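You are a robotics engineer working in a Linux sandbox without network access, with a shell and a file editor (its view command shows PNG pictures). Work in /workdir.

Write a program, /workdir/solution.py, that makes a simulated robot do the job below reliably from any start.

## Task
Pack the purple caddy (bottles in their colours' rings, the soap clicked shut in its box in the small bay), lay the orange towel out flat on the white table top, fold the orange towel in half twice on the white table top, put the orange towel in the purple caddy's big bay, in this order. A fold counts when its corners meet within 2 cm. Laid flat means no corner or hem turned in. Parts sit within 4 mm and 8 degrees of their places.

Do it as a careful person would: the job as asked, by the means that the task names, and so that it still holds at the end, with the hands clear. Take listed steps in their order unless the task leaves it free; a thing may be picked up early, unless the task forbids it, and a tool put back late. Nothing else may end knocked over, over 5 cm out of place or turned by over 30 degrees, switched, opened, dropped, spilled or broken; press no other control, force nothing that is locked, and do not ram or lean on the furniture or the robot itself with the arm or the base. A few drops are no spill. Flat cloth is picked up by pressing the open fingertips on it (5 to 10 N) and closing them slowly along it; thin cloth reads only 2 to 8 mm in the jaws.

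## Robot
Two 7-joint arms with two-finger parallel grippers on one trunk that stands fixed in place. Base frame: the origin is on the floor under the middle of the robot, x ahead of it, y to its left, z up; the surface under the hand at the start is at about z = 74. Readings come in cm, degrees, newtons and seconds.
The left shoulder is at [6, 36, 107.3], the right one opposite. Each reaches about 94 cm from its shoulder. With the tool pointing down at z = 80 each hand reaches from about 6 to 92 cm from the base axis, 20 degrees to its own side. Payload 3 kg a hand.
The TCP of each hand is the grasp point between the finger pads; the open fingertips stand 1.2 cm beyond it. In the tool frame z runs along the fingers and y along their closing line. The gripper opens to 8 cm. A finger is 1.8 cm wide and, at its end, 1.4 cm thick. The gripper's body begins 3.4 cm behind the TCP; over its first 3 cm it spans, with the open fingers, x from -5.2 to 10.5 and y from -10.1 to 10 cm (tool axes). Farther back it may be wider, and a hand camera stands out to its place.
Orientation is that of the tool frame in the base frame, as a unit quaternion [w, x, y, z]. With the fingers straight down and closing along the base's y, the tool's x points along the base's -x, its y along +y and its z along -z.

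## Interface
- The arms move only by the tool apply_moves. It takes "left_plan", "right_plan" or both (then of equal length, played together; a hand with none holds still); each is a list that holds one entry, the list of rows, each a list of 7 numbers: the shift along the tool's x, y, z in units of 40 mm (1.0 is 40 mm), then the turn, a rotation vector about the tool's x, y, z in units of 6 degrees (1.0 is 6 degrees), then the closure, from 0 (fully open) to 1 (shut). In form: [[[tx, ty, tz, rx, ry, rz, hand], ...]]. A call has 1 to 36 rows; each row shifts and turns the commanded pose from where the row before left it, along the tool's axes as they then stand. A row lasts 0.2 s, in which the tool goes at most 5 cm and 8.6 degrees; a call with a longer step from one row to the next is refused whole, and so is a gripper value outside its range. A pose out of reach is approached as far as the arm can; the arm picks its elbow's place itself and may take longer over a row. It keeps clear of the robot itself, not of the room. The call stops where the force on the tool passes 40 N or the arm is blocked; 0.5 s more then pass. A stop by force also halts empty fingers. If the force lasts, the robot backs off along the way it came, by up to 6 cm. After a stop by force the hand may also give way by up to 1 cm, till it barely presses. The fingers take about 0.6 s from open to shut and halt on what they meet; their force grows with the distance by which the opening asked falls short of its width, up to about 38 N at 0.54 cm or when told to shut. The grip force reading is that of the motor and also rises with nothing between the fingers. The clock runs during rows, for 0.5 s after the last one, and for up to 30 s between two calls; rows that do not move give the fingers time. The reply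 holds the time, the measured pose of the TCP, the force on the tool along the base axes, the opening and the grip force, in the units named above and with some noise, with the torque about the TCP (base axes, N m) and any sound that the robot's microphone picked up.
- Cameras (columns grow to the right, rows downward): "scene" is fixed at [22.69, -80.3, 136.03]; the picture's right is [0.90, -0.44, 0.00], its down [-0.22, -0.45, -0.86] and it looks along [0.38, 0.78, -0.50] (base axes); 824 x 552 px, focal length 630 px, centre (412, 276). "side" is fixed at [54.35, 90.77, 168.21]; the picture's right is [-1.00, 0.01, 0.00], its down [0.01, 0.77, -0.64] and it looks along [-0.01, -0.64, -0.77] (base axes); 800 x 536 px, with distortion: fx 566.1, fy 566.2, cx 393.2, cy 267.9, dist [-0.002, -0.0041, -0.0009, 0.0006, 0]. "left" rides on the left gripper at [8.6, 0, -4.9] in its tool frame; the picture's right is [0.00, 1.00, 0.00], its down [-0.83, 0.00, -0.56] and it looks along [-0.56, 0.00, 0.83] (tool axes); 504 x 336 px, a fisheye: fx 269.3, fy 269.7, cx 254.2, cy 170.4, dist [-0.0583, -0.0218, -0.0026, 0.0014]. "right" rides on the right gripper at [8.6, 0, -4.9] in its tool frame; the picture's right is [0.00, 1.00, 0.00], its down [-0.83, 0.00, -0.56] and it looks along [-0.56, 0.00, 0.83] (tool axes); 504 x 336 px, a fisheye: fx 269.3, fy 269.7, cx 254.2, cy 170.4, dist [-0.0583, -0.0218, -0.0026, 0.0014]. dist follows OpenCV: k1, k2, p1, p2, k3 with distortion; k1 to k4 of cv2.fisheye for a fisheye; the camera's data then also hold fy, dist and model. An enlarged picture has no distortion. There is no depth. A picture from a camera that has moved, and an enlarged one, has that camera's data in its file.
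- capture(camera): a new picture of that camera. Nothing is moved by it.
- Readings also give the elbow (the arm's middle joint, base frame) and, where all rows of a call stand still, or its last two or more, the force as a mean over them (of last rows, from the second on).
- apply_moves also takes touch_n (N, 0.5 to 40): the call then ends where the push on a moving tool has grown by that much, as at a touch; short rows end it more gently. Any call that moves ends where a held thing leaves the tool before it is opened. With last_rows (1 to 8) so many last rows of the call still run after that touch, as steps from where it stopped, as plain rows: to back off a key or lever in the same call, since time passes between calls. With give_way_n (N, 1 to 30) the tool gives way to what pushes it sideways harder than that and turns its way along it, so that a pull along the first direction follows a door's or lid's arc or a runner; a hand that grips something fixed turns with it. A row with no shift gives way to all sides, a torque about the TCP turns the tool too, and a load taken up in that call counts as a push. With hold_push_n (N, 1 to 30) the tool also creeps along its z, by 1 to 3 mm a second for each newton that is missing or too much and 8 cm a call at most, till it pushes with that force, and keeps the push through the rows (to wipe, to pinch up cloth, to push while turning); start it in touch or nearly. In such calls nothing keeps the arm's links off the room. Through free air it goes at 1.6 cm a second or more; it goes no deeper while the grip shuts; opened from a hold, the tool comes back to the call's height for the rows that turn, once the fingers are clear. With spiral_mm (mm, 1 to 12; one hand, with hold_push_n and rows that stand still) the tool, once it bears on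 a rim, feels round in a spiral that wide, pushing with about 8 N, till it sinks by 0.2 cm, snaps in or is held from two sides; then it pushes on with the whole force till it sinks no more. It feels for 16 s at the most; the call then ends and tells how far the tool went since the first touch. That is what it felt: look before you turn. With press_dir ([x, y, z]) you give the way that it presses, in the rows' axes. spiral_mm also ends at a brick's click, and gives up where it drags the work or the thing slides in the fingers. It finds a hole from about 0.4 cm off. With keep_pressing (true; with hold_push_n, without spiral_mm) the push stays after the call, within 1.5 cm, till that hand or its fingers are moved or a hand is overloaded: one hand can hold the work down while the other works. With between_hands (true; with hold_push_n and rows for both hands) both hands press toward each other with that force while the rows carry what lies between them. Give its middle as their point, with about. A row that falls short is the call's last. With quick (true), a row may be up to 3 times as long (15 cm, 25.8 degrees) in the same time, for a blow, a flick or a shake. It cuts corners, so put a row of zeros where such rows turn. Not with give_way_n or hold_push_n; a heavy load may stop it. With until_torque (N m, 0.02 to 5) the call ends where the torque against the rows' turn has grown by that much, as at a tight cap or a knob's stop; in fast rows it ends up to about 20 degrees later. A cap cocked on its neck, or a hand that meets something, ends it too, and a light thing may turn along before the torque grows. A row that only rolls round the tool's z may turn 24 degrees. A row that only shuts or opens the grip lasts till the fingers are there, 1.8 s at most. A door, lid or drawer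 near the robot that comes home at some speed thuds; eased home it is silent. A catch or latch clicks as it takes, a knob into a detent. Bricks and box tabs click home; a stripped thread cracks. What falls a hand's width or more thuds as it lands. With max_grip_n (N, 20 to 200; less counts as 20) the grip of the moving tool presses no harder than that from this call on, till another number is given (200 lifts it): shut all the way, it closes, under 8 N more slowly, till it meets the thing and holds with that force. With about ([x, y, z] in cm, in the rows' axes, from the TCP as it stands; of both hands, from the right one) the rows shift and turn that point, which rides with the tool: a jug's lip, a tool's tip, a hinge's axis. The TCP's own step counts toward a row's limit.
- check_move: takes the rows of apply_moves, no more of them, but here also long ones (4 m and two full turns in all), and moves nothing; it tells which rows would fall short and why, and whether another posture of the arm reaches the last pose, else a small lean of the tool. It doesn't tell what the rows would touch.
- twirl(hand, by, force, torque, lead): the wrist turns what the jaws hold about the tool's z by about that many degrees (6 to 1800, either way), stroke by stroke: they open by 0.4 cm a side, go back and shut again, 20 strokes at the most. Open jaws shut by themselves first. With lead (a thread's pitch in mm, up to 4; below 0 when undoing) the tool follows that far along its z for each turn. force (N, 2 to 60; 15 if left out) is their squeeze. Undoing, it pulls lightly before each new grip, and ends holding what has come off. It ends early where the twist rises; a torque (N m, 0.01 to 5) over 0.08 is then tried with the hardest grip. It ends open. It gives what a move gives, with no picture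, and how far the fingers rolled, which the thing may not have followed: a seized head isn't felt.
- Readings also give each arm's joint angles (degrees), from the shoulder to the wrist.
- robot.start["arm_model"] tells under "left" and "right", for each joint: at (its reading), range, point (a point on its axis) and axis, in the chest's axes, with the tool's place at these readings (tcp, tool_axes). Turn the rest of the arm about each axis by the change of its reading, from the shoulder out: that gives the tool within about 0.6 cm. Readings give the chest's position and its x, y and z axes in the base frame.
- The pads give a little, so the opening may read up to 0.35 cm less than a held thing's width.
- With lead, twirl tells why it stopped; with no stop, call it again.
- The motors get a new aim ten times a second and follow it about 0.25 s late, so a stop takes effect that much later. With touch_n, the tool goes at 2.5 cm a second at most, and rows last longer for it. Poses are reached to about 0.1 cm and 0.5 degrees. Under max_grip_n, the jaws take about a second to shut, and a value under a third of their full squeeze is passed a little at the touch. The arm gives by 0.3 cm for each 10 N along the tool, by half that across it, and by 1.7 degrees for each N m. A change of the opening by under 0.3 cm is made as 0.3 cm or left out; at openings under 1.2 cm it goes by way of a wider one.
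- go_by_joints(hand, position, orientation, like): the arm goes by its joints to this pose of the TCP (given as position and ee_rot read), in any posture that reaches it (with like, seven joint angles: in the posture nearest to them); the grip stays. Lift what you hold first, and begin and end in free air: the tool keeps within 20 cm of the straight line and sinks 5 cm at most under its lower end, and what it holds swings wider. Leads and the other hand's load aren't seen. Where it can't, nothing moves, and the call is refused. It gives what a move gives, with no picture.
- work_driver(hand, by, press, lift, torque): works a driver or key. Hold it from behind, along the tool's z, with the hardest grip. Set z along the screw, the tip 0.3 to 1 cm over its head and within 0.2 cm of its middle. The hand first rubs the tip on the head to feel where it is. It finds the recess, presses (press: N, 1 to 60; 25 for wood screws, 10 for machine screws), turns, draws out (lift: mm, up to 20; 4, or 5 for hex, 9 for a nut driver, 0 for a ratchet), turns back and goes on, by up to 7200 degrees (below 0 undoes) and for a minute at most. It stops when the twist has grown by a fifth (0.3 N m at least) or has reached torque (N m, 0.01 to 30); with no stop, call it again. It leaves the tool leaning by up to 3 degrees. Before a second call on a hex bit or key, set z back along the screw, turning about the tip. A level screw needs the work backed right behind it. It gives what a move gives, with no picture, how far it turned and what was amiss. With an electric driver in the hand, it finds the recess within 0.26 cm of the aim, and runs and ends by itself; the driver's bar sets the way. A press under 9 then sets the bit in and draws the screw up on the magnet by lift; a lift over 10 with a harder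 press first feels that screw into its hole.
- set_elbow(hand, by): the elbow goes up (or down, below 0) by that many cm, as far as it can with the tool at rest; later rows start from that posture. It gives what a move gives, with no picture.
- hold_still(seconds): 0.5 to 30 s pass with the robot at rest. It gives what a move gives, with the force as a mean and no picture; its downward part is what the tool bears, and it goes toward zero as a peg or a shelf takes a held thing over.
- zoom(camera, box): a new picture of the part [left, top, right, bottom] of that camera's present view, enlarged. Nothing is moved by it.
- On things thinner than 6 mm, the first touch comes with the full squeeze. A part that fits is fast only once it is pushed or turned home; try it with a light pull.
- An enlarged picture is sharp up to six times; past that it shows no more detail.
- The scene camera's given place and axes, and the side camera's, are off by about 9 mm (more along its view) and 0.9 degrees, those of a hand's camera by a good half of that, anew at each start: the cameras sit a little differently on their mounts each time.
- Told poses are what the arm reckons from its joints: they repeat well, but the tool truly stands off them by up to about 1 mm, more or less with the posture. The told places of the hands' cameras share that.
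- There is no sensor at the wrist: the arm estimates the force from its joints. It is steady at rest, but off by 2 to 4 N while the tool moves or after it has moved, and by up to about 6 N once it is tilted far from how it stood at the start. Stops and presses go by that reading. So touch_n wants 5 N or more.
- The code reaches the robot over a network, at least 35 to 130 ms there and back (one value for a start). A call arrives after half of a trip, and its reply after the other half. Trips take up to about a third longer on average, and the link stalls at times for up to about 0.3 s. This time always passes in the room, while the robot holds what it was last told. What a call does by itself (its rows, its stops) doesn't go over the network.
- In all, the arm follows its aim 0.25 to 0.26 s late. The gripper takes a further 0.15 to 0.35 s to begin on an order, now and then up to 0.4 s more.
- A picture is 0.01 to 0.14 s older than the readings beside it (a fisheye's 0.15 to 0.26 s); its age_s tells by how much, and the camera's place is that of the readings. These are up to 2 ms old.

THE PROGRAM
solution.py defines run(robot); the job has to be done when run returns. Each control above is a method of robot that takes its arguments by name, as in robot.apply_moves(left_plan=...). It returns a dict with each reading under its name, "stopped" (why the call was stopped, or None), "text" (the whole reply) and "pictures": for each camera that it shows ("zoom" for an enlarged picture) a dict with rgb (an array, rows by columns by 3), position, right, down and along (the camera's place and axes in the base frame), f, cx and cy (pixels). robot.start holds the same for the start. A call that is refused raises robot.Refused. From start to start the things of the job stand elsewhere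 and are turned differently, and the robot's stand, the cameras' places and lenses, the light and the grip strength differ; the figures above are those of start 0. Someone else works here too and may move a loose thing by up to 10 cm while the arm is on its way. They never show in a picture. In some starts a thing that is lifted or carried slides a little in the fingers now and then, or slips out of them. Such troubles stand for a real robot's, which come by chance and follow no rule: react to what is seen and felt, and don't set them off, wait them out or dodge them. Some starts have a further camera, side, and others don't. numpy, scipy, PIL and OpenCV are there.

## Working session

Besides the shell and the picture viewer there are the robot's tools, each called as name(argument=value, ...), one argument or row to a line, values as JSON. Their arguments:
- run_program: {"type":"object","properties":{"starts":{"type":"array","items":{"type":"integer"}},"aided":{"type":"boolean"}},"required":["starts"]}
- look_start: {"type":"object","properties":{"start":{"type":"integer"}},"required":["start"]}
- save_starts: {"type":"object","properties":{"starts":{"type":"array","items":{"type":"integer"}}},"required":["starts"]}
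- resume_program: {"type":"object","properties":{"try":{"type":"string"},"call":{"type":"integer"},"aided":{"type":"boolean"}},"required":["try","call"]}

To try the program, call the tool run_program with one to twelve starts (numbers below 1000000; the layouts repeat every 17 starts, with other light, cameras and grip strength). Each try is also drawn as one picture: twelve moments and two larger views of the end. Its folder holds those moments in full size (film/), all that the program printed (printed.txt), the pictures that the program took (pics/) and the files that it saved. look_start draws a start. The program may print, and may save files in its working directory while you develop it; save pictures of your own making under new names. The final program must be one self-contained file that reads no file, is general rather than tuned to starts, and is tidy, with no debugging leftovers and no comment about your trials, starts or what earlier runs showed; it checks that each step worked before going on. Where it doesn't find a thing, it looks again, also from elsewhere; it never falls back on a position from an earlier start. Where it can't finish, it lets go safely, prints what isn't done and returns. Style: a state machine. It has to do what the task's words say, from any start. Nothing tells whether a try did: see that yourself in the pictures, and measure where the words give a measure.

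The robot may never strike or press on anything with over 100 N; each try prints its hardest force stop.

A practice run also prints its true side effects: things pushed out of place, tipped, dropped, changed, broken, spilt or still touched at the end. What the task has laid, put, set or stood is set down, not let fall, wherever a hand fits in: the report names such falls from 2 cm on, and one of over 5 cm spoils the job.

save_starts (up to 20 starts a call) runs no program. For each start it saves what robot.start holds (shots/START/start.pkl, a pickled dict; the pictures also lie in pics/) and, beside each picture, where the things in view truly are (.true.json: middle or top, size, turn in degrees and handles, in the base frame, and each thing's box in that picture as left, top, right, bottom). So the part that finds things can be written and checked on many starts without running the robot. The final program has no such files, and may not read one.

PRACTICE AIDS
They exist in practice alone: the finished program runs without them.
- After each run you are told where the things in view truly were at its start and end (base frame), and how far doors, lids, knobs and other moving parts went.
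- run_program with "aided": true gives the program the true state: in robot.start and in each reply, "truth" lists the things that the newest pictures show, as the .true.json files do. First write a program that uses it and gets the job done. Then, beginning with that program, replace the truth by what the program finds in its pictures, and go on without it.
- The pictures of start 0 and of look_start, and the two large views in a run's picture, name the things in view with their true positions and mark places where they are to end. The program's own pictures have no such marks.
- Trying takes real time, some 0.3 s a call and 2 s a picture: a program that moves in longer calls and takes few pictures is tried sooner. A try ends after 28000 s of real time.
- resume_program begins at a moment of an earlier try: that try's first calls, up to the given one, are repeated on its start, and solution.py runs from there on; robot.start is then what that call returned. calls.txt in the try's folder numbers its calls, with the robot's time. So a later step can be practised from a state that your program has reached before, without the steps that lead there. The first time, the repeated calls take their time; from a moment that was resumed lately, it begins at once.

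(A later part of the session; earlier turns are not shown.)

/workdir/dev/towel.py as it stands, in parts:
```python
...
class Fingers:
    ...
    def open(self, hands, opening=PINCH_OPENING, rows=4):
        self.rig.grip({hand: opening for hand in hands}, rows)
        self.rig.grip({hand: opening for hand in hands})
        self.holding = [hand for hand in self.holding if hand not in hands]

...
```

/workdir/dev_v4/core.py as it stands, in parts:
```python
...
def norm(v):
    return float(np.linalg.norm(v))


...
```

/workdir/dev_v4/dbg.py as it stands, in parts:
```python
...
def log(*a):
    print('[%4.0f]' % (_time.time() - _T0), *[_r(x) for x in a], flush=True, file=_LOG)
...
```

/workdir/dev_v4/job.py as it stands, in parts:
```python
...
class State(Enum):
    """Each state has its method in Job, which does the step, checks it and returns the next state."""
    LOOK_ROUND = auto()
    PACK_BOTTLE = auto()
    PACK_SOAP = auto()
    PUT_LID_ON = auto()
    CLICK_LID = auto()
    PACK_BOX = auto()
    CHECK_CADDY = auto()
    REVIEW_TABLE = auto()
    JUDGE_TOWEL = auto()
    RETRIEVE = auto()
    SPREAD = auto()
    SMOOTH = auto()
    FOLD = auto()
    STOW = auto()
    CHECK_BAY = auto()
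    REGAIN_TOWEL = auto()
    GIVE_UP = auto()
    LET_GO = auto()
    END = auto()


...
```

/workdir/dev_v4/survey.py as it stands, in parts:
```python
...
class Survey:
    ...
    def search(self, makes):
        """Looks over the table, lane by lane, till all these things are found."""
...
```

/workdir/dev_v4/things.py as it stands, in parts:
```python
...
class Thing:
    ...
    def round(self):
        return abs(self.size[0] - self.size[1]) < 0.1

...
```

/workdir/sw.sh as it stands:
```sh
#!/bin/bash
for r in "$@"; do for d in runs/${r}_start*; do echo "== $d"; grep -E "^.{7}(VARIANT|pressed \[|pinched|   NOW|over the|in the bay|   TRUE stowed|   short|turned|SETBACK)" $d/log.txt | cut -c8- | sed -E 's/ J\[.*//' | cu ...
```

```bash
cd /workdir; for s in 77 78 80 82 83 85 86 88 90 91 92 93; do echo "== $s"; grep -E "^.{7}STATE" runs/112_start$s/log.txt | awk '{print $(NF-1)}' | sed -e 's/JUDGE_TOWEL/j/;s/PACK_BOTTLE/B/;s/PACK_SOAP/S/;s/PUT_LID_ON/L/;s/CLICK_LID/C/;s/PACK_BOX/X/;s/CHECK_CADDY/K/;s/REVIEW_TABLE/rev/;s/SPREAD/sp/;s/SMOOTH/sm/;s/REGAIN_TOWEL/reg/;s/LOOK_ROUND/look/' | tr '\n' ' '; echo; done
```

```text
== 77
look B B S L C X K j sp sp j sp sp j sp sp j sp sp sp sp sp sp j sm j sm j FOLD j FOLD j STOW CHECK_BAY 
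== 78
look B rev B B S rev S rev S L rev L C X K j sp sp sp sp j sm j FOLD j FOLD reg j sp sp j sp sp j sp sp j sp sp j sp sp j sp sp sp sp j sp sp sp sp sp sp sp sp sp sp sp j GIVE_UP 
== 80
look B B rev B rev B S L rev L C X K j sp sp sp sp j sp sp sp sp j sp sp sp sp j sp sp sp sp j sm j FOLD j FOLD j STOW CHECK_BAY 
== 82
look B rev B rev B B S L C X K j sp sp sp sp sp sp j sm j FOLD j FOLD j STOW reg j STOW reg j STOW CHECK_BAY 
== 83
look B B S L C X K j sp sp sp sp sp sp sp sp sp sp j sm j sm j sm j sp sp j sm j FOLD j FOLD j STOW CHECK_BAY 
== 85
look B rev B B rev B rev B S L C X K j sp sp j sp sp j sp sp sp sp j sm j FOLD j FOLD reg j sp sp j sp sp j sp sp j sp sp sp sp sp sp j sp sp sp sp j sm j sm j sm j FOLD GIVE_UP 
== 86
look B B S rev S L C X K j sp sp sp sp sp reg sp sp sp j sm j sm j FOLD j FOLD j STOW reg j STOW CHECK_BAY 
== 88
look B B S L C X K j sp sp j sp sp sp sp sp sp sp sp j sp sp sp sp j sm j FOLD j FOLD j STOW CHECK_BAY 
== 90
look B B S L C X K X K j sp sp sp sp sp reg sp sp sp j sm j sm j FOLD j FOLD j STOW reg j STOW reg j STOW reg j STOW CHECK_BAY 
== 91
look B B S L C X K j sp sp j sp sp j sp sp sp sp sp sp sp sp sp sp sp sp sp sp j sm j FOLD j FOLD reg j FOLD reg j FOLD reg j sp sp j sp sp sp sp sp sp sp reg sp sp sp sp sp j sp GIVE_UP 
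== 92
look B B S rev rev S L C X K j sp sp j sp sp sp sp sp sp j sm j FOLD j FOLD j STOW CHECK_BAY 
== 93
look B B S L C X K X K j sp sp sp sp sp sp j sm j FOLD j FOLD j STOW CHECK_BAY 
```

```bash
cd /workdir; for s in 78 85 91; do echo "== $s"; awk '/STATE FOLD/{n++} n>=2{print} /corners do not meet/{if(n>=2) exit}' runs/112_start$s/log.txt | cut -c8- | sed -E 's/ J\[[^]]*\]//g' | cut -c1-260; done
```

```text
== 78
STATE FOLD 863.7
   stripe 2.27 0.66
   end left [43.31, -27.13] [43.2, -27.29] False
   TRUE  [[44.1, 17.8, 75.9], [44.3, 19.1, 74.3], [43.5, -26.5, 74.3], [43.8, -27.2, 75.7]] 0.51 76.2
   stripe 2.23 0.65
   end left [44.13, 18.68] [43.64, 18.4] True
   TRUE  [[44.1, 17.8, 75.9], [44.3, 19.1, 74.3], [43.5, -26.5, 74.3], [43.8, -27.2, 75.7]] 0.51 76.2
pressed [50.58382518 16.8161693  75.49223381] 880.5 l [50.64, 16.82, 75.58] F[-3.3, 0.8, 5.6] w8.0 heard: snap None
   NOW before [[44.1, 17.8, 75.9], [44.3, 19.1, 74.3], [43.5, -26.5, 74.3], [43.8, -27.2, 75.7]] 76.2
pinched 885.6 l [50.74, 13.49, 75.85] F[-1.6, -2.7, 10.5] w1.0 heard: snap None
turned over 892.6 l [50.05, -19.74, 77.89] F[-2.3, -0.4, 0.2] w0.8 heard: snap None
   NOW over [[44.0, -17.1, 78.5], [45.3, -16.4, 76.6], [43.4, -26.7, 74.3], [43.7, -27.3, 75.6]] 79.9
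   swept [[2.82, -4.13]]
   NOW swept [[43.1, -24.9, 76.1], [43.5, -23.7, 77.1], [43.4, -26.7, 74.3], [43.6, -27.3, 75.1]] 78.4
   stripe 2.33 0.68
   end left [43.2, -26.59] [42.78, -24.18] True
   TRUE  [[43.1, -24.9, 76.0], [43.5, -23.7, 77.1], [43.4, -26.7, 74.3], [43.6, -27.3, 75.1]] 0.26 78.4
   short 3.12 aside 0.38
SETBACK Setback("the towel's corners do not meet") 917.2 l [46.92, -15.6, 89.96] F[-2.0, 0.1, 0.4] w8.0 r [31.98, -41.99, 108.02] F[0.0, 1.7, -1.3] w8.0 heard: snap None
== 85
STATE FOLD 982.4
   stripe 2.13 0.62
   end left [43.7, 2.54] [43.32, 2.48] False
   TRUE  [[44.1, 48.9, 74.3], [43.7, 47.8, 75.4], [43.9, 2.8, 75.6], [43.6, 3.2, 74.4]] 0.51 76.0
   stripe 2.23 0.65
   end left [43.74, 48.14] [43.53, 48.16] True
   TRUE  [[44.1, 48.9, 74.3], [43.7, 47.8, 75.4], [43.9, 2.8, 75.6], [43.6, 3.2, 74.4]] 0.51 76.0
pressed [50.46868317 46.58126171 75.49223381] 1004.5 l [50.46, 46.54, 75.66] F[0.4, -0.8, 5.7] w8.0 heard: snap None
   NOW before [[44.1, 48.9, 74.3], [43.7, 47.8, 75.4], [43.9, 2.8, 75.6], [43.6, 3.2, 74.4]] 76.2
pinched 1010.0 l [50.66, 43.34, 75.9] F[0.5, 0.3, 6.9] w0.99 heard: snap None
turned over 1016.4 l [50.18, 9.93, 77.85] F[-0.3, 0.3, 0.7] w0.86 heard: snap None
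   NOW over [[45.0, 12.7, 76.6], [44.4, 13.0, 78.5], [43.8, 3.0, 75.6], [43.5, 3.4, 74.4]] 79.5
   swept [[0.0, -0.0]]
   NOW swept [[43.4, 5.4, 76.1], [43.3, 3.7, 75.5], [43.7, 3.0, 74.9], [43.5, 3.4, 74.3]] 78.2
   stripe 2.1 0.61
   end left [43.31, 3.18] [42.89, 5.0] True
   TRUE  [[43.4, 5.4, 76.1], [43.3, 3.7, 75.5], [43.7, 3.0, 74.9], [43.5, 3.4, 74.3]] 0.26 78.2
   short 2.53 aside 0.39
SETBACK Setback("the towel's corners do not meet") 1042.1 l [47.14, 14.18, 89.99] F[-0.8, -0.4, 1.9] w7.97 r [31.99, -42.02, 107.98] F[-0.5, 0.9, 0.7] w8.0 heard: snap None
== 91
STATE FOLD 1156.6
   stripe 2.15 0.62
   end left [50.55, -6.99] [50.44, -7.06] True
   TRUE  [[50.1, -6.8, 74.7], [50.9, -6.4, 74.3], [50.2, 39.3, 74.3], [49.9, 38.1, 75.8]] 0.52 76.1
   stripe 2.2 0.64
   end left [50.18, 39.1] [49.87, 38.45] False
   TRUE  [[50.1, -6.8, 74.7], [50.9, -6.4, 74.3], [50.2, 39.3, 74.3], [49.9, 38.1, 75.8]] 0.52 76.1
pressed [56.81559432 36.89278657 75.49223381] 1176.8 l [56.86, 36.85, 75.64] F[-1.9, 0.1, 4.5] w7.99 heard: snap None
   NOW before [[50.1, -6.8, 74.7], [50.9, -6.4, 74.3], [50.2, 39.3, 74.4], [50.0, 38.1, 75.8]] 76.4
pinched 1182.3 l [56.96, 33.62, 75.82] F[-2.3, -0.1, 6.7] w1.46 heard: snap None
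SETBACK Setback("the jaws read 1.46 cm round the towel's end") 1187.3 l [56.83, 36.75, 75.63] F[-1.2, -2.0, 4.5] w7.99 r [32.2, -42.22, 107.88] F[0.3, -0.9, -0.7] w7.99 heard: snap None
STATE REGAIN_TOWEL 1187.3
STATE JUDGE_TOWEL 1195.5
  cloth 48 share 0.48 whole True sides [13.57, 44.98, 13.42, 45.01] gaps [0.38, 0.24, 0.65, 0.21] corners [[50.55, -6.8], [64.12, -6.61], [63.39, 38.36], [49.96, 38.2]] TRUE [0.51, 76.4, [[50.1, -6.6, 74.7], [50.8, -6.2, 74.3], [51.8, 39.2, 74.3], [50.0, 38.5,
  cloth 49 share 0.49 whole True sides [13.79, 45.21, 13.6, 45.47] gaps [0.36, 0.43, 0.89, 0.36] corners [[50.35, -6.98], [64.14, -6.44], [63.38, 38.76], [49.78, 38.49]] TRUE [0.51, 76.4, [[50.1, -6.6, 74.7], [50.8, -6.2, 74.3], [51.8, 39.2, 74.3], [50.0, 38.5
STATE FOLD 1203.0
   stripe 2.17 0.63
   end left [50.55, -6.8] [50.43, -6.67] True
   TRUE  [[50.1, -6.6, 74.7], [50.8, -6.2, 74.3], [51.8, 39.2, 74.3], [50.0, 38.5, 75.1]] 0.51 76.4
   stripe 2.21 0.64
   end left [49.96, 38.2] [49.87, 39.01] False
   TRUE  [[50.1, -6.6, 74.7], [50.8, -6.2, 74.3], [51.8, 39.2, 74.3], [50.0, 38.5, 75.1]] 0.51 76.4
pressed [56.80990948 37.93675203 75.49223381] 1222.0 l [56.79, 37.86, 75.72] F[-3.0, -3.0, 8.7] w7.99 heard: snap None
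   NOW before [[50.1, -6.6, 74.7], [50.8, -6.2, 74.3], [51.8, 39.2, 74.3], [50.0, 38.4, 75.1]] 76.8
pinched 1228.0 l [56.84, 34.58, 75.74] F[-2.3, 1.9, 5.4] w1.3 heard: snap None
SETBACK Setback("the jaws read 1.30 cm round the towel's end") 1232.1 l [56.81, 37.86, 75.62] F[-0.7, -2.0, 5.0] w7.98 r [32.23, -42.24, 107.92] F[0.8, -1.1, -1.0] w7.99 heard: snap None
STATE REGAIN_TOWEL 1232.1
STATE JUDGE_TOWEL 1240.0
  cloth 52 share 0.48 whole True sides [13.59, 44.81, 13.35, 44.99] gaps [0.27, 0.17, 0.45, 0.33] corners [[50.55, -5.79], [64.14, -5.44], [63.18, 39.36], [49.83, 39.2]] TRUE [0.51, 76.4, [[50.1, -5.5, 74.8], [50.7, -5.4, 74.3], [51.8, 40.1, 74.3], [49.9, 39.4
  cloth 53 share 0.49 whole True sides [13.8, 45.03, 13.54, 45.45] gaps [0.33, 0.29, 0.63, 0.39] corners [[50.37, -5.88], [64.16, -5.44], [63.17, 39.58], [49.63, 39.56]] TRUE [0.51, 76.4, [[50.1, -5.5, 74.8], [50.7, -5.4, 74.3], [51.8, 40.1, 74.3], [49.9, 39.4
STATE FOLD 1247.6
   stripe 2.17 0.63
   end left [50.55, -5.79] [50.44, -5.69] True
   TRUE  [[50.1, -5.5, 74.8], [50.7, -5.4, 74.3], [51.8, 40.1, 74.3], [49.9, 39.4, 75.0]] 0.51 76.4
   stripe 2.18 0.63
   end left [49.83, 39.2] [49.81, 39.85] False
   TRUE  [[50.1, -5.5, 74.8], [50.7, -5.4, 74.3], [51.8, 40.1, 74.3], [49.9, 39.4, 75.0]] 0.51 76.4
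pressed [56.74849428 39.3138647  75.49223381] 1266.6 l [56.69, 39.38, 75.79] F[-3.2, 0.6, 7.2] w7.99 heard: snap None
   NOW before [[50.1, -5.5, 74.8], [50.7, -5.4, 74.3], [52.0, 39.7, 74.3], [49.9, 39.4, 75.0]] 76.7
pinched 1272.1 l [56.85, 35.97, 76.0] F[-3.1, -1.1, 7.0] w0.66 heard: snap None
turned over 1278.8 l [57.21, 1.82, 77.86] F[-2.5, 1.3, 4.5] w0.53 heard: snap None
   NOW over [[50.1, -5.2, 74.8], [50.6, -5.0, 74.3], [52.4, 6.6, 76.8], [51.1, 4.4, 78.4]] 79.0
   swept [[0.0, -0.0]]
   NOW swept [[50.0, -5.2, 74.8], [50.6, -5.0, 74.3], [50.8, -2.9, 76.1], [50.4, -3.9, 75.5]] 77.8
   stripe 2.19 0.63
   end left [50.43, -4.99] [50.03, -3.18] False
   TRUE  [[50.0, -5.2, 74.8], [50.6, -5.0, 74.3], [50.8, -2.9, 76.1], [50.4, -3.9, 75.5]] 0.27 77.8
   short 2.51 aside 0.36
SETBACK Setback("the towel's corners do not meet") 1308.4 l [54.19, 6.12, 90.01] F[-0.8, -0.9, 0.6] w7.98 r [32.26, -42.19, 107.89] F[0.8, -0.5, -0.7] w7.99 heard: snap None
```

```bash
cd /workdir; cat > f2.py <<'EOF'
"""fold 2 and stow statistics from aided logs: f2.py RUN..."""
import sys,re,glob,numpy as np,itertools
arr=lambda l: np.array(eval(re.search(r'(\[\[.*\]\])',l)[1]))
F=[];S=[]
for d in [d for r in sys.argv[1:] for d in sorted(glob.glob(f'runs/{r}_start*'))]:
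    state=None;cur=None
    for l in open(d+'/log.txt'):
        l=l[7:].strip()
        if l.startswith('STATE'):
            state=l.split()[1]
            if state in('FOLD','STOW'): cur={'d':d[5:],'ends':[]}; (F if state=='FOLD' else S).append(cur)
        if state=='CHECK_BAY' and l.startswith('TRUE stowed'): cur['final']=arr(l)
        if state not in('FOLD','STOW'): continue
        if l.startswith('end '): cur['ends'].append(eval(re.findall(r'\[.*?\]',l)[1])+[l.endswith('True')] if 'None' not in l else None)
        if l.startswith('pressed ['): cur['tcp']=np.array([float(x) for x in re.search(r'\[(.*?)\]',l)[1].split()])
        if l.startswith('NOW before'): cur['before']=arr(l)
        if l.startswith('pinched'): cur['w']=re.findall(r' w(\S+)',l)[0]
        if l.startswith('turned over') or l.startswith('in the bay'): cur['land']=np.array(eval(re.search(r'\[.*?\]',l)[0])); cur['w2']=re.findall(r' w(\S+)',l)[0]
        if l.startswith('NOW swept'): cur['after']=arr(l)
        if l.startswith('short'): cur['short']=l.split()[1]
sp=lambda c:max(np.linalg.norm(a[:2]-b[:2]) for a,b in itertools.combinations(c,2))
print('fold 2: D from bottom, top corner; sight error; jaws; landing of (was top, was bottom); short; spread')
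for c in sorted([c for c in F if 'before' in c],key=lambda c:c['before'][:,1].max()-c['tcp'][1]):
    b=c['before']; k=np.argsort(b[:,1])[2:]; k=k[np.argsort(b[k,2])]; face=c['tcp'][1]-4.0
    s='%-12s D %.2f %.2f  err %.2f %s w %-4s'%(c['d'],b[k[0],1]-face,b[k[1],1]-face,c['ends'][1][1]-b[k[1],1],'B' if c['ends'][1][2] else '-',c['w'])
    if 'after' in c: s+=' %-4s lands %.1f %.1f short %s spread %.1f'%(c['w2'],c['land'][1]-c['after'][k[1],1],c['land'][1]-c['after'][k[0],1],c.get('short'),sp(c['after']))
    print(s)
print('stow: D from each layer (bottom up); sight error of top; jaws; final spread')
for c in sorted([c for c in S if 'before' in c],key=lambda c:c['tcp'][1]-c['before'][np.argmin(c['before'][:,2]),1]):
    b=c['before']; k=np.argsort(b[:,2]); face=c['tcp'][1]+4.0
    s='%-12s D %s err %.2f %s w %-4s was %.1f'%(c['d'],np.round(face-b[k,1],1),b[k[3],1]-c['ends'][0][1],'B' if c['ends'][0][2] else '-',c['w'],sp(b))
    if 'final' in c: s+=' %-4s spread %.1f %s'%(c['w2'],sp(c['final']),np.round(c['final'][k[1:],:2]-c['final'][k[0],:2],1).tolist())
    print(s)
EOF
python3 f2.py 112 111
```

```text
fold 2: D from bottom, top corner; sight error; jaws; landing of (was top, was bottom); short; spread
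112_start91  D 4.39 4.09  err 0.45 - w 0.66 0.53 lands 5.7 4.7 short 2.51 spread 2.4
112_start91  D 5.26 4.46  err 0.61 - w 1.3 
112_start80  D 6.15 4.35  err 0.67 B w 0.77 0.77 lands 7.6 7.3 short 0.64 spread 1.3
112_start92  D 6.23 4.53  err 0.65 B w 0.95 0.92 lands 6.5 6.6 short 1.02 spread 2.5
112_start86  D 6.24 5.14  err 0.22 B w 0.88 0.88 lands 6.9 6.6 short 0.63 spread 0.9
112_start78  D 6.28 4.98  err 0.60 B w 1.0  0.8  lands 5.2 4.0 short 3.12 spread 3.6
112_start85  D 6.32 5.22  err 0.36 B w 0.99 0.86 lands 6.2 4.5 short 2.53 spread 2.4
112_start93  D 6.39 5.09  err 0.42 B w 0.88 0.88 lands 7.0 6.6 short 0.69 spread 0.6
112_start91  D 6.41 5.21  err 0.35 - w 1.46
112_start77  D 6.45 5.15  err 0.15 B w 0.81 0.81 lands 7.4 6.4 short 1.07 spread 1.6
112_start82  D 6.48 5.18  err 0.30 B w 0.75 0.78 lands 7.1 6.7 short 0.71 spread 1.2
112_start83  D 6.59 4.89  err 0.51 B w 0.86 0.84 lands 7.5 7.1 short 0.45 spread 1.1
112_start88  D 6.60 5.10  err 0.33 - w 0.78 0.78 lands 7.4 6.6 short 1.08 spread 0.9
112_start90  D 6.60 5.10  err 0.34 B w 0.78 0.78 lands 7.3 6.6 short 0.9 spread 1.2
stow: D from each layer (bottom up); sight error of top; jaws; final spread
112_start82  D [5.6 7.3 7.4 7.2] err 0.31 B w 1.39 was 1.8 1.29 spread 1.8 [[1.3, 1.2], [1.4, 0.8], [1.3, 1.1]]
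112_start82  D [5.6 6.7 6.7 6.4] err 0.73 B w 1.26 was 1.3
112_start90  D [5.6 7.  7.  6.7] err 0.43 B w 1.27 was 1.6
112_start90  D [5.6 6.7 6.7 6.7] err 0.49 B w 1.43 was 1.3 1.33 spread 1.4 [[1.2, 0.7], [1.0, 0.6], [0.7, 0.4]]
112_start90  D [6.1 7.  6.7 6.3] err 0.26 B w 1.27 was 1.5
112_start90  D [6.6 7.5 7.3 6.6] err 0.26 B w 1.18 was 1.3
112_start86  D [6.6 7.5 7.1 6.8] err 0.20 B w 1.22 was 0.9
112_start93  D [6.8 7.3 7.2 6.8] err 0.14 B w 1.49 was 0.5 1.24 spread 15.4 [[15.4, -0.2], [15.4, -0.7], [14.7, -1.9]]
112_start92  D [6.8 7.8 6.5 6.5] err 0.22 B w 1.43 was 2.6 1.33 spread 2.5 [[1.6, 0.2], [0.4, 0.2], [0.3, 2.3]]
112_start82  D [6.9 7.5 7.3 6.9] err 0.07 B w 1.29 was 1.2
112_start83  D [7.  7.9 7.7 7.3] err 0.10 B w 1.54 was 1.0 1.39 spread 0.9 [[0.7, 0.3], [0.3, 0.8], [0.1, 0.4]]
111_start10  D [7.2 7.7 7.5 7.1] err 0.16 B w 1.48 was 0.9 1.25 spread 1.7 [[0.7, -0.4], [0.7, -1.3], [0.1, -1.7]]
112_start88  D [7.3 7.7 7.5 6.8] err -0.04 - w 1.34 was 0.9 1.17 spread 0.6 [[0.2, -0.3], [0.1, 0.0], [-0.4, -0.3]]
112_start80  D [7.3 7.8 7.5 7.1] err 0.09 B w 1.4  was 1.4 1.26 spread 2.6 [[1.6, 0.3], [1.8, 1.0], [1.8, 1.9]]
112_start77  D [7.4 8.1 7.7 6.7] err 0.27 B w 1.42 was 1.7 1.25 spread 1.2 [[1.1, 0.0], [0.2, -0.3], [-0.1, -0.1]]
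112_start86  D [8.5 8.1 8.6 7.7] err 0.85 B w 1.36 was 1.2 1.22 spread 3.9 [[3.4, 0.3], [3.6, 1.6], [3.1, 0.9]]
```

```bash
cd /workdir; cut -c8- runs/112_start77/log.txt | sed -E 's/ J\[[^]]*\]//g; s/heard: snap None//' | cut -c1-200 | head -120; ls runs/112_start77 | head -80 | tr '\n' ' '
```

```text
STATE LOOK_ROUND 0.0
  caddy [59.01, -24.84, 74.0] 178.79 rings 0.0
  caddy [59.01, -24.84, 74.0] 178.79 rings 0.0
  caddy [59.01, -24.84, 74.0] -1.21 rings 0.16
  caddy [59.01, -24.84, 74.0] -1.21 rings 0.88
  found pink [[[53.55, 40.52, 74.0], 8.62, 0.24], [[52.6, 30.9, 74.0], -173.26, 0.15]]
  found green [[[62.74, 38.83, 74.0], 0.54, 0.27]]
  found yellow [[[71.94, 36.77, 74.0], 115.58, 0.11]]
  found red [[[42.66, 38.24, 74.0], 5.95, 0.21]]
mount right [-0.01, 0.0, -1.81, -0.23, 0.2, 0.3] misfit 0.02 [5, 1, 2, 2, 1, 1]
mount left [0.26, -0.15, 1.05, -0.43, 0.37, 0.4] misfit 0.03 [0, 5, 5, 5, 3, 5]
table [-24.49, -13.51] [45.41, 79.29] {'red': array([-16.37,  -8.02,   0.5 ]), 'green': array([-16.38,  -1.87,   0.5 ])}
STATE PACK_BOTTLE 76.5
take red bottle left score 4.32 [42.86, 39.49, 84.45] -36.16 [8.07, -5.9] -> [41.57, -33.03, 84.95] -105.0 [-2.59, -9.66]
   follow red bottle whole 1.0 misfit 0.05 moved [0.12, 0.03, 0.0]
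   error red bottle before the grip [0.18, 0.02, 0.0] yaw 0.0 true tilt 0 at [42.8, 39.5, 79.5]
gripped 91.1 l [43.02, 39.55, 84.51] F[0.4, -0.8, 1.3] w2.32  None
   carry 42 height 4.86
   ring [0.15, -0.0, 0.0] 0.8
   error caddy by ring [0.07, 0.02, 0.0] yaw 0.09 true tilt 0 at [58.0, -25.0, 76.9]
   carry 5 height -0.0
lowered 109.3 l [41.77, -33.03, 85.04] F[-0.1, -1.0, 1.2] w2.32  stopped in row 17 (left hand): the force on the tool changed by as much as was asked; the 
   stays high by 0.09
   shown red bottle [0.95]
STATE PACK_BOTTLE 113.2
take green bottle left score 5.21 [63.05, 40.03, 84.45] -46.0 [0.0, 0.0] -> [41.7, -26.88, 84.95] -105.0 [0.0, 0.0]
   follow green bottle whole 1.0 misfit 0.02 moved [-0.03, 0.08, 0.0]
   error green bottle before the grip [0.12, 0.12, 0.0] yaw 0.0 true tilt 0 at [62.9, 40.0, 79.5]
gripped 126.3 l [62.97, 40.16, 84.46] F[1.4, -0.1, 1.3] w2.32  None
   carry 39 height 5.03
   ring [0.2, 0.15, 0.0] 0.97
   error caddy by ring [0.17, 0.07, 0.0] yaw 0.09 true tilt 0 at [58.1, -24.9, 76.9]
   carry 7 height 5.66
lowered 149.8 l [41.92, -26.73, 84.94] F[-1.1, 1.2, 5.1] w2.32  None
   stays high by -0.01
   shown green bottle [0.98]
STATE PACK_SOAP 154.1
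take soap left score 5.35 [72.05, 38.01, 77.25] -63.62 [0.0, 0.0] -> [54.11, 41.77, 78.45] 8.54 [0.0, 0.0]
   follow soap whole 1.0 misfit 0.02 moved [-0.07, 0.05, 0.0]
   error soap before the grip [0.08, 0.06, 0.0] yaw -0.35 true tilt 0 at [71.9, 38.0, 75.7]
gripped 167.9 l [72.0, 38.05, 77.21] F[0.6, -0.5, -0.7] w3.54  None
   carry 14 height 5.66
   follow soap box whole 0.52 misfit 0.02 moved [-0.15, -0.0, 0.0]
   error soap box as target [-0.04, 0.06, 0.0] yaw 0.3 true tilt 0 at [54.0, 41.7, 75.8]
   carry 5 height 0.0
lowered 179.6 l [54.01, 41.79, 78.83] F[0.1, -0.5, 1.7] w3.54  stopped in row 15 (left hand): the force on the tool changed by as much as was asked; the 
   stays high by 0.38
   follow soap box whole 1.0 misfit 0.04 moved [0.15, -0.01, 0.0]
   error soap box as target [0.02, 0.05, 0.0] yaw 0.63 true tilt 0 at [54.1, 41.7, 75.8]
   shown soap [0.96]
   placed soap [48] 0.09 [-0.05, 0.13, 0.0] -0.94
STATE PUT_LID_ON 183.7
take lid left score 5.02 [52.56, 32.39, 76.2] 7.11 [0.0, 0.0] -> [54.12, 41.75, 79.4] 8.63 [0.0, 0.0]
   follow lid whole 1.0 misfit 0.04 moved [-0.01, 0.02, 0.0]
   error lid before the grip [0.05, 0.12, 0.0] yaw 0.06 true tilt 0 at [52.5, 32.3, 75.3]
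gripped 194.2 l [52.52, 32.41, 76.19] F[0.1, -0.4, 1.0] w5.63  None
   carry 12 height 6.44
   follow soap box whole 0.52 misfit 0.03 moved [-0.08, -0.02, 0.0]
   error soap box as target [-0.06, 0.04, 0.0] yaw 0.17 true tilt 0 at [54.1, 41.7, 75.8]
   carry 5 height 0.0
hooked, high 0.02 211.2 l [54.78, 42.9, 79.42] F[-0.7, 0.0, 0.3] w5.63  stopped in row 3 (left hand): the force on the tool changed by as much as was asked; the c
STATE CLICK_LID 213.4
   follow soap box whole 1.0 misfit 0.03 moved [-0.03, 0.0, 0.0]
pressed 219.6 l [54.9, 42.92, 80.94] F[0.7, -0.4, 3.6] w1.04 heard: snap stopped in row 14 (left hand): the force on the tool changed by as much as was asked; the 
STATE PACK_BOX 220.5
take soap box left score 5.31 [54.75, 42.9, 78.5] 8.39 [0.0, 0.0] -> [41.86, -18.61, 79.0] -89.91 [0.0, 0.0]
   follow soap box whole 1.0 misfit 0.04 moved [0.05, 0.02, 0.0]
   error soap box before the grip [-0.0, 0.02, 0.0] yaw 0.37 true tilt 0 at [54.8, 42.9, 75.8]
gripped 231.4 l [54.8, 42.87, 78.53] F[-0.1, -0.4, 0.9] w5.65 
   carry 35 height 5.25
lowered 245.9 l [41.91, -18.69, 79.03] F[1.5, -1.2, 1.0] w5.65 heard: snap stopped in row 18 (left hand): the force on the tool changed by as much as was asked; the 
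   stays high by 0.03
STATE CHECK_CADDY 248.9
   shown red bottle [0.94, 0.96, 0.98]
   shown green bottle [0.95, 0.95, 0.99]
   shown soap box [0.0, 0.99, 0.99]
   placed soap box [11, 29, 28] 0.06 [-0.14, -0.07, 0.0] 0.66
   true box [41.8, -18.6, 76.3] goal [41.86, -18.61, 74.5]
PACKED
STATE JUDGE_TOWEL 275.2
  cloth 1 share 0.24 whole True sides [10.46, 24.11, 15.16, 24.05] gaps [1.99, 0.35, 1.16, 2.9] corners [[62.57, -4.08], [72.93, -2.63], [69.24, 21.2], [54.32, 18.5]] TRUE [0.24, 81.1, [[56.8, 21.2, 7
  cloth 2 share 0.24 whole True sides [10.91, 22.51, 12.78, 24.01] gaps [1.16, 0.89, 1.18, 0.55] corners [[61.79, -1.96], [72.54, -0.11], [68.84, 22.09], [56.09, 21.36]] TRUE [0.24, 81.1, [[56.8, 21.2
STATE SPREAD 285.8
   tips [[[73.44, -0.89], 0.25], [[56.64, 21.31], 0.26], [[53.24, 13.11], 0.29], [[69.64, 20.51], 0.29], [[62.24, -0.89], 0.36]] hem None
pressed 302.5 l [59.79, 18.16, 75.92] F[2.5, 0.5, 6.4] w6.5 
pinched 307.8 l [59.81, 18.18, 76.17] F[0.3, -0.8, 0.1] w1.54 
   grips {'left': False, 'right': False} [0.19]
STATE SPREAD 307.8
   trailing [[[61.04, 29.11], 0.37]] [13.13]
set down 352.5 l [58.02, 29.05, 76.54] F[1.4, 0.0, 2.9] w1.39 heard: snap stopped in row 16 (left hand): the force on the tool changed by as much as was asked; the 
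STATE JUDGE_TOWEL 367.1
  cloth 5 share 0.3 whole True sides [12.3, 25.15, 15.36, 26.54] gaps [2.7, 2.77, 2.04, 1.28] corners [[37.35, 15.26], [46.34, 6.87], [65.28, 23.41], [55.14, 34.95]] TRUE [0.3, 80.5, [[60.5, 33.1, 74.
  cloth 6 share 0.29 whole True sides [13.11, 23.79, 14.57, 26.17] gaps [2.11, 1.16, 3.12, 1.74] corners [[37.73, 15.37], [49.04, 8.75], [65.52, 25.92], [54.5, 35.45]] TRUE [0.3, 80.5, [[60.5, 33.1, 7
STATE SPREAD 376.1
   tips [[[60.84, 32.91], 0.27], [[54.64, 33.71], 0.28], [[40.04, 11.91], 0.35], [[49.84, 9.51], 0.38], [[63.24, 22.11], 0.39], [[44.44, 9.31], 0.39]] hem None
pressed 390.8 r [44.16, 13.89, 75.88] F[0.3, 2.5, 7.1] w6.5 
pinched 405.6 r [44.23, 13.82, 76.0] F[-0.1, -0.8, 1.4] w0.72 
   grips {'left': False, 'right': False} [0.33]
STATE SPREAD 405.6
   trailing [[[54.84, 12.51], 0.29], [[66.64, 2.51], 0.38]] [26.99, 11.97]
set down 451.0 r [58.12, -0.04, 76.92] F[-0.2, 0.1, 1.4] w0.7 heard: snap stopped in row 15 (right hand): the force on the tool changed by as much as was asked; the
STATE JUDGE_TOWEL 460.5
  cloth 9 share 0.34 whole True sides [6.6, 37.69, 13.3, 36.9] gaps [1.89, 0.3, 2.37, 2.39] corners [[57.46, -5.9], [63.15, -2.57], [45.02, 30.47], [34.19, 22.74]] TRUE [0.35, 79.3, [[41.9, 28.0, 74.3
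  cloth 10 share 0.34 whole True sides [7.34, 37.13, 12.93, 35.46] gaps [1.29, 1.12, 1.62, 2.32] corners [[56.55, -4.22], [63.04, -0.78], [44.04, 31.11], [33.92, 23.07]] TRUE [0.35, 79.3, [[41.9, 28.0
STATE SPREAD 471.2
   tips [[[61.24, -4.09], 0.3], [[35.64, 20.31], 0.37], [[52.24, 23.11], 0.37], [[43.24, 29.71], 0.37]] hem None
pressed 489.6 l [48.59, 21.62, 76.48] F[-1.1, -0.8, 7.7] w6.5 
pinched 503.7 l [48.73, 21.53, 76.74] F[0.4, -0.2, 1.9] w0.64 
   grips {'left': False, 'right': False} [0.38]
STATE SPREAD 503.7
   trailing [[[54.24, 25.71], 0.36], [[50.84, 33.11], 0.33], [[54.04, 39.31], 0.36]] [19.87, 15.86, 8.96]
set down 549.9 l [58.08, 28.98, 77.18] F[-1.1, 0.6, 2.8] w0.49 heard: snap stopped in row 14 (left hand): the force on the tool changed by as much as was asked; the 
STATE JUDGE_TOWEL 555.1
  cloth 13 share 0.31 whole True sides [34.13, 9.21, 35.09, 7.86] gaps [1.77, 2.71, 2.01, 1.15] corners [[41.19, 5.14], [66.53, 28.01], [60.42, 34.91], [35.32, 10.38]] TRUE [0.32, 78.8, [[57.5, 27.5, 
  cloth 14 share 0.32 whole True sides [35.34, 9.02, 36.27, 8.18] gaps [1.94, 2.8, 0.85, 1.37] corners [[40.46, 4.81], [66.23, 29.0], [60.54, 36.0], [34.67, 10.58]] TRUE [0.32, 78.8, [[57.5, 27.5, 74.
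STATE SPREAD 565.1
   tips [[[37.24, 6.31], 0.29], [[62.64, 35.31], 0.31], [[55.04, 10.31], 0.31], [[39.24, 18.51], 0.35], [[63.44, 26.91], 0.4]] hem None
pressed 579.9 r [39.39, 9.75, 75.54] F[-1.8, -2.3, 8.2] w6.5 
pinched 585.4 r [39.47, 9.68, 75.64] F[-0.1, -1.0, 2.4] w0.7 
   grips {'left': False, 'right': False} [0.29]
calls.txt film film.png log.txt pics printed.txt solution.py t01_over.png t02_over.png t03_close.png t04_close.png t05_over.png t06_over.png t07_close.png t08_close.png t09_over.png t10_over.png t11_close.png t12_close.png t13_over.png t14_over.png t15_close.png t16_close.png t17_close.png t18_over.png t19_close.png t20_over.png t21_close.png t22_close.png t23_over.png t24_close.png t25_over.png t26_close.png t27_over.png t28_over.png t29_close.png t30_close.png t31_over.png t32_over.png t33_close.png t34_close.png t35_close.png t36_close.png t37_over.png t38_over.png t39_close.png t40_close.png t41_close.png t42_close.png t43_over.png t44_over.png t45_close.png t46_close.png t47_close.png t48_over.png t49_over.png t50_close.png t51_over.png world.pkl 
```

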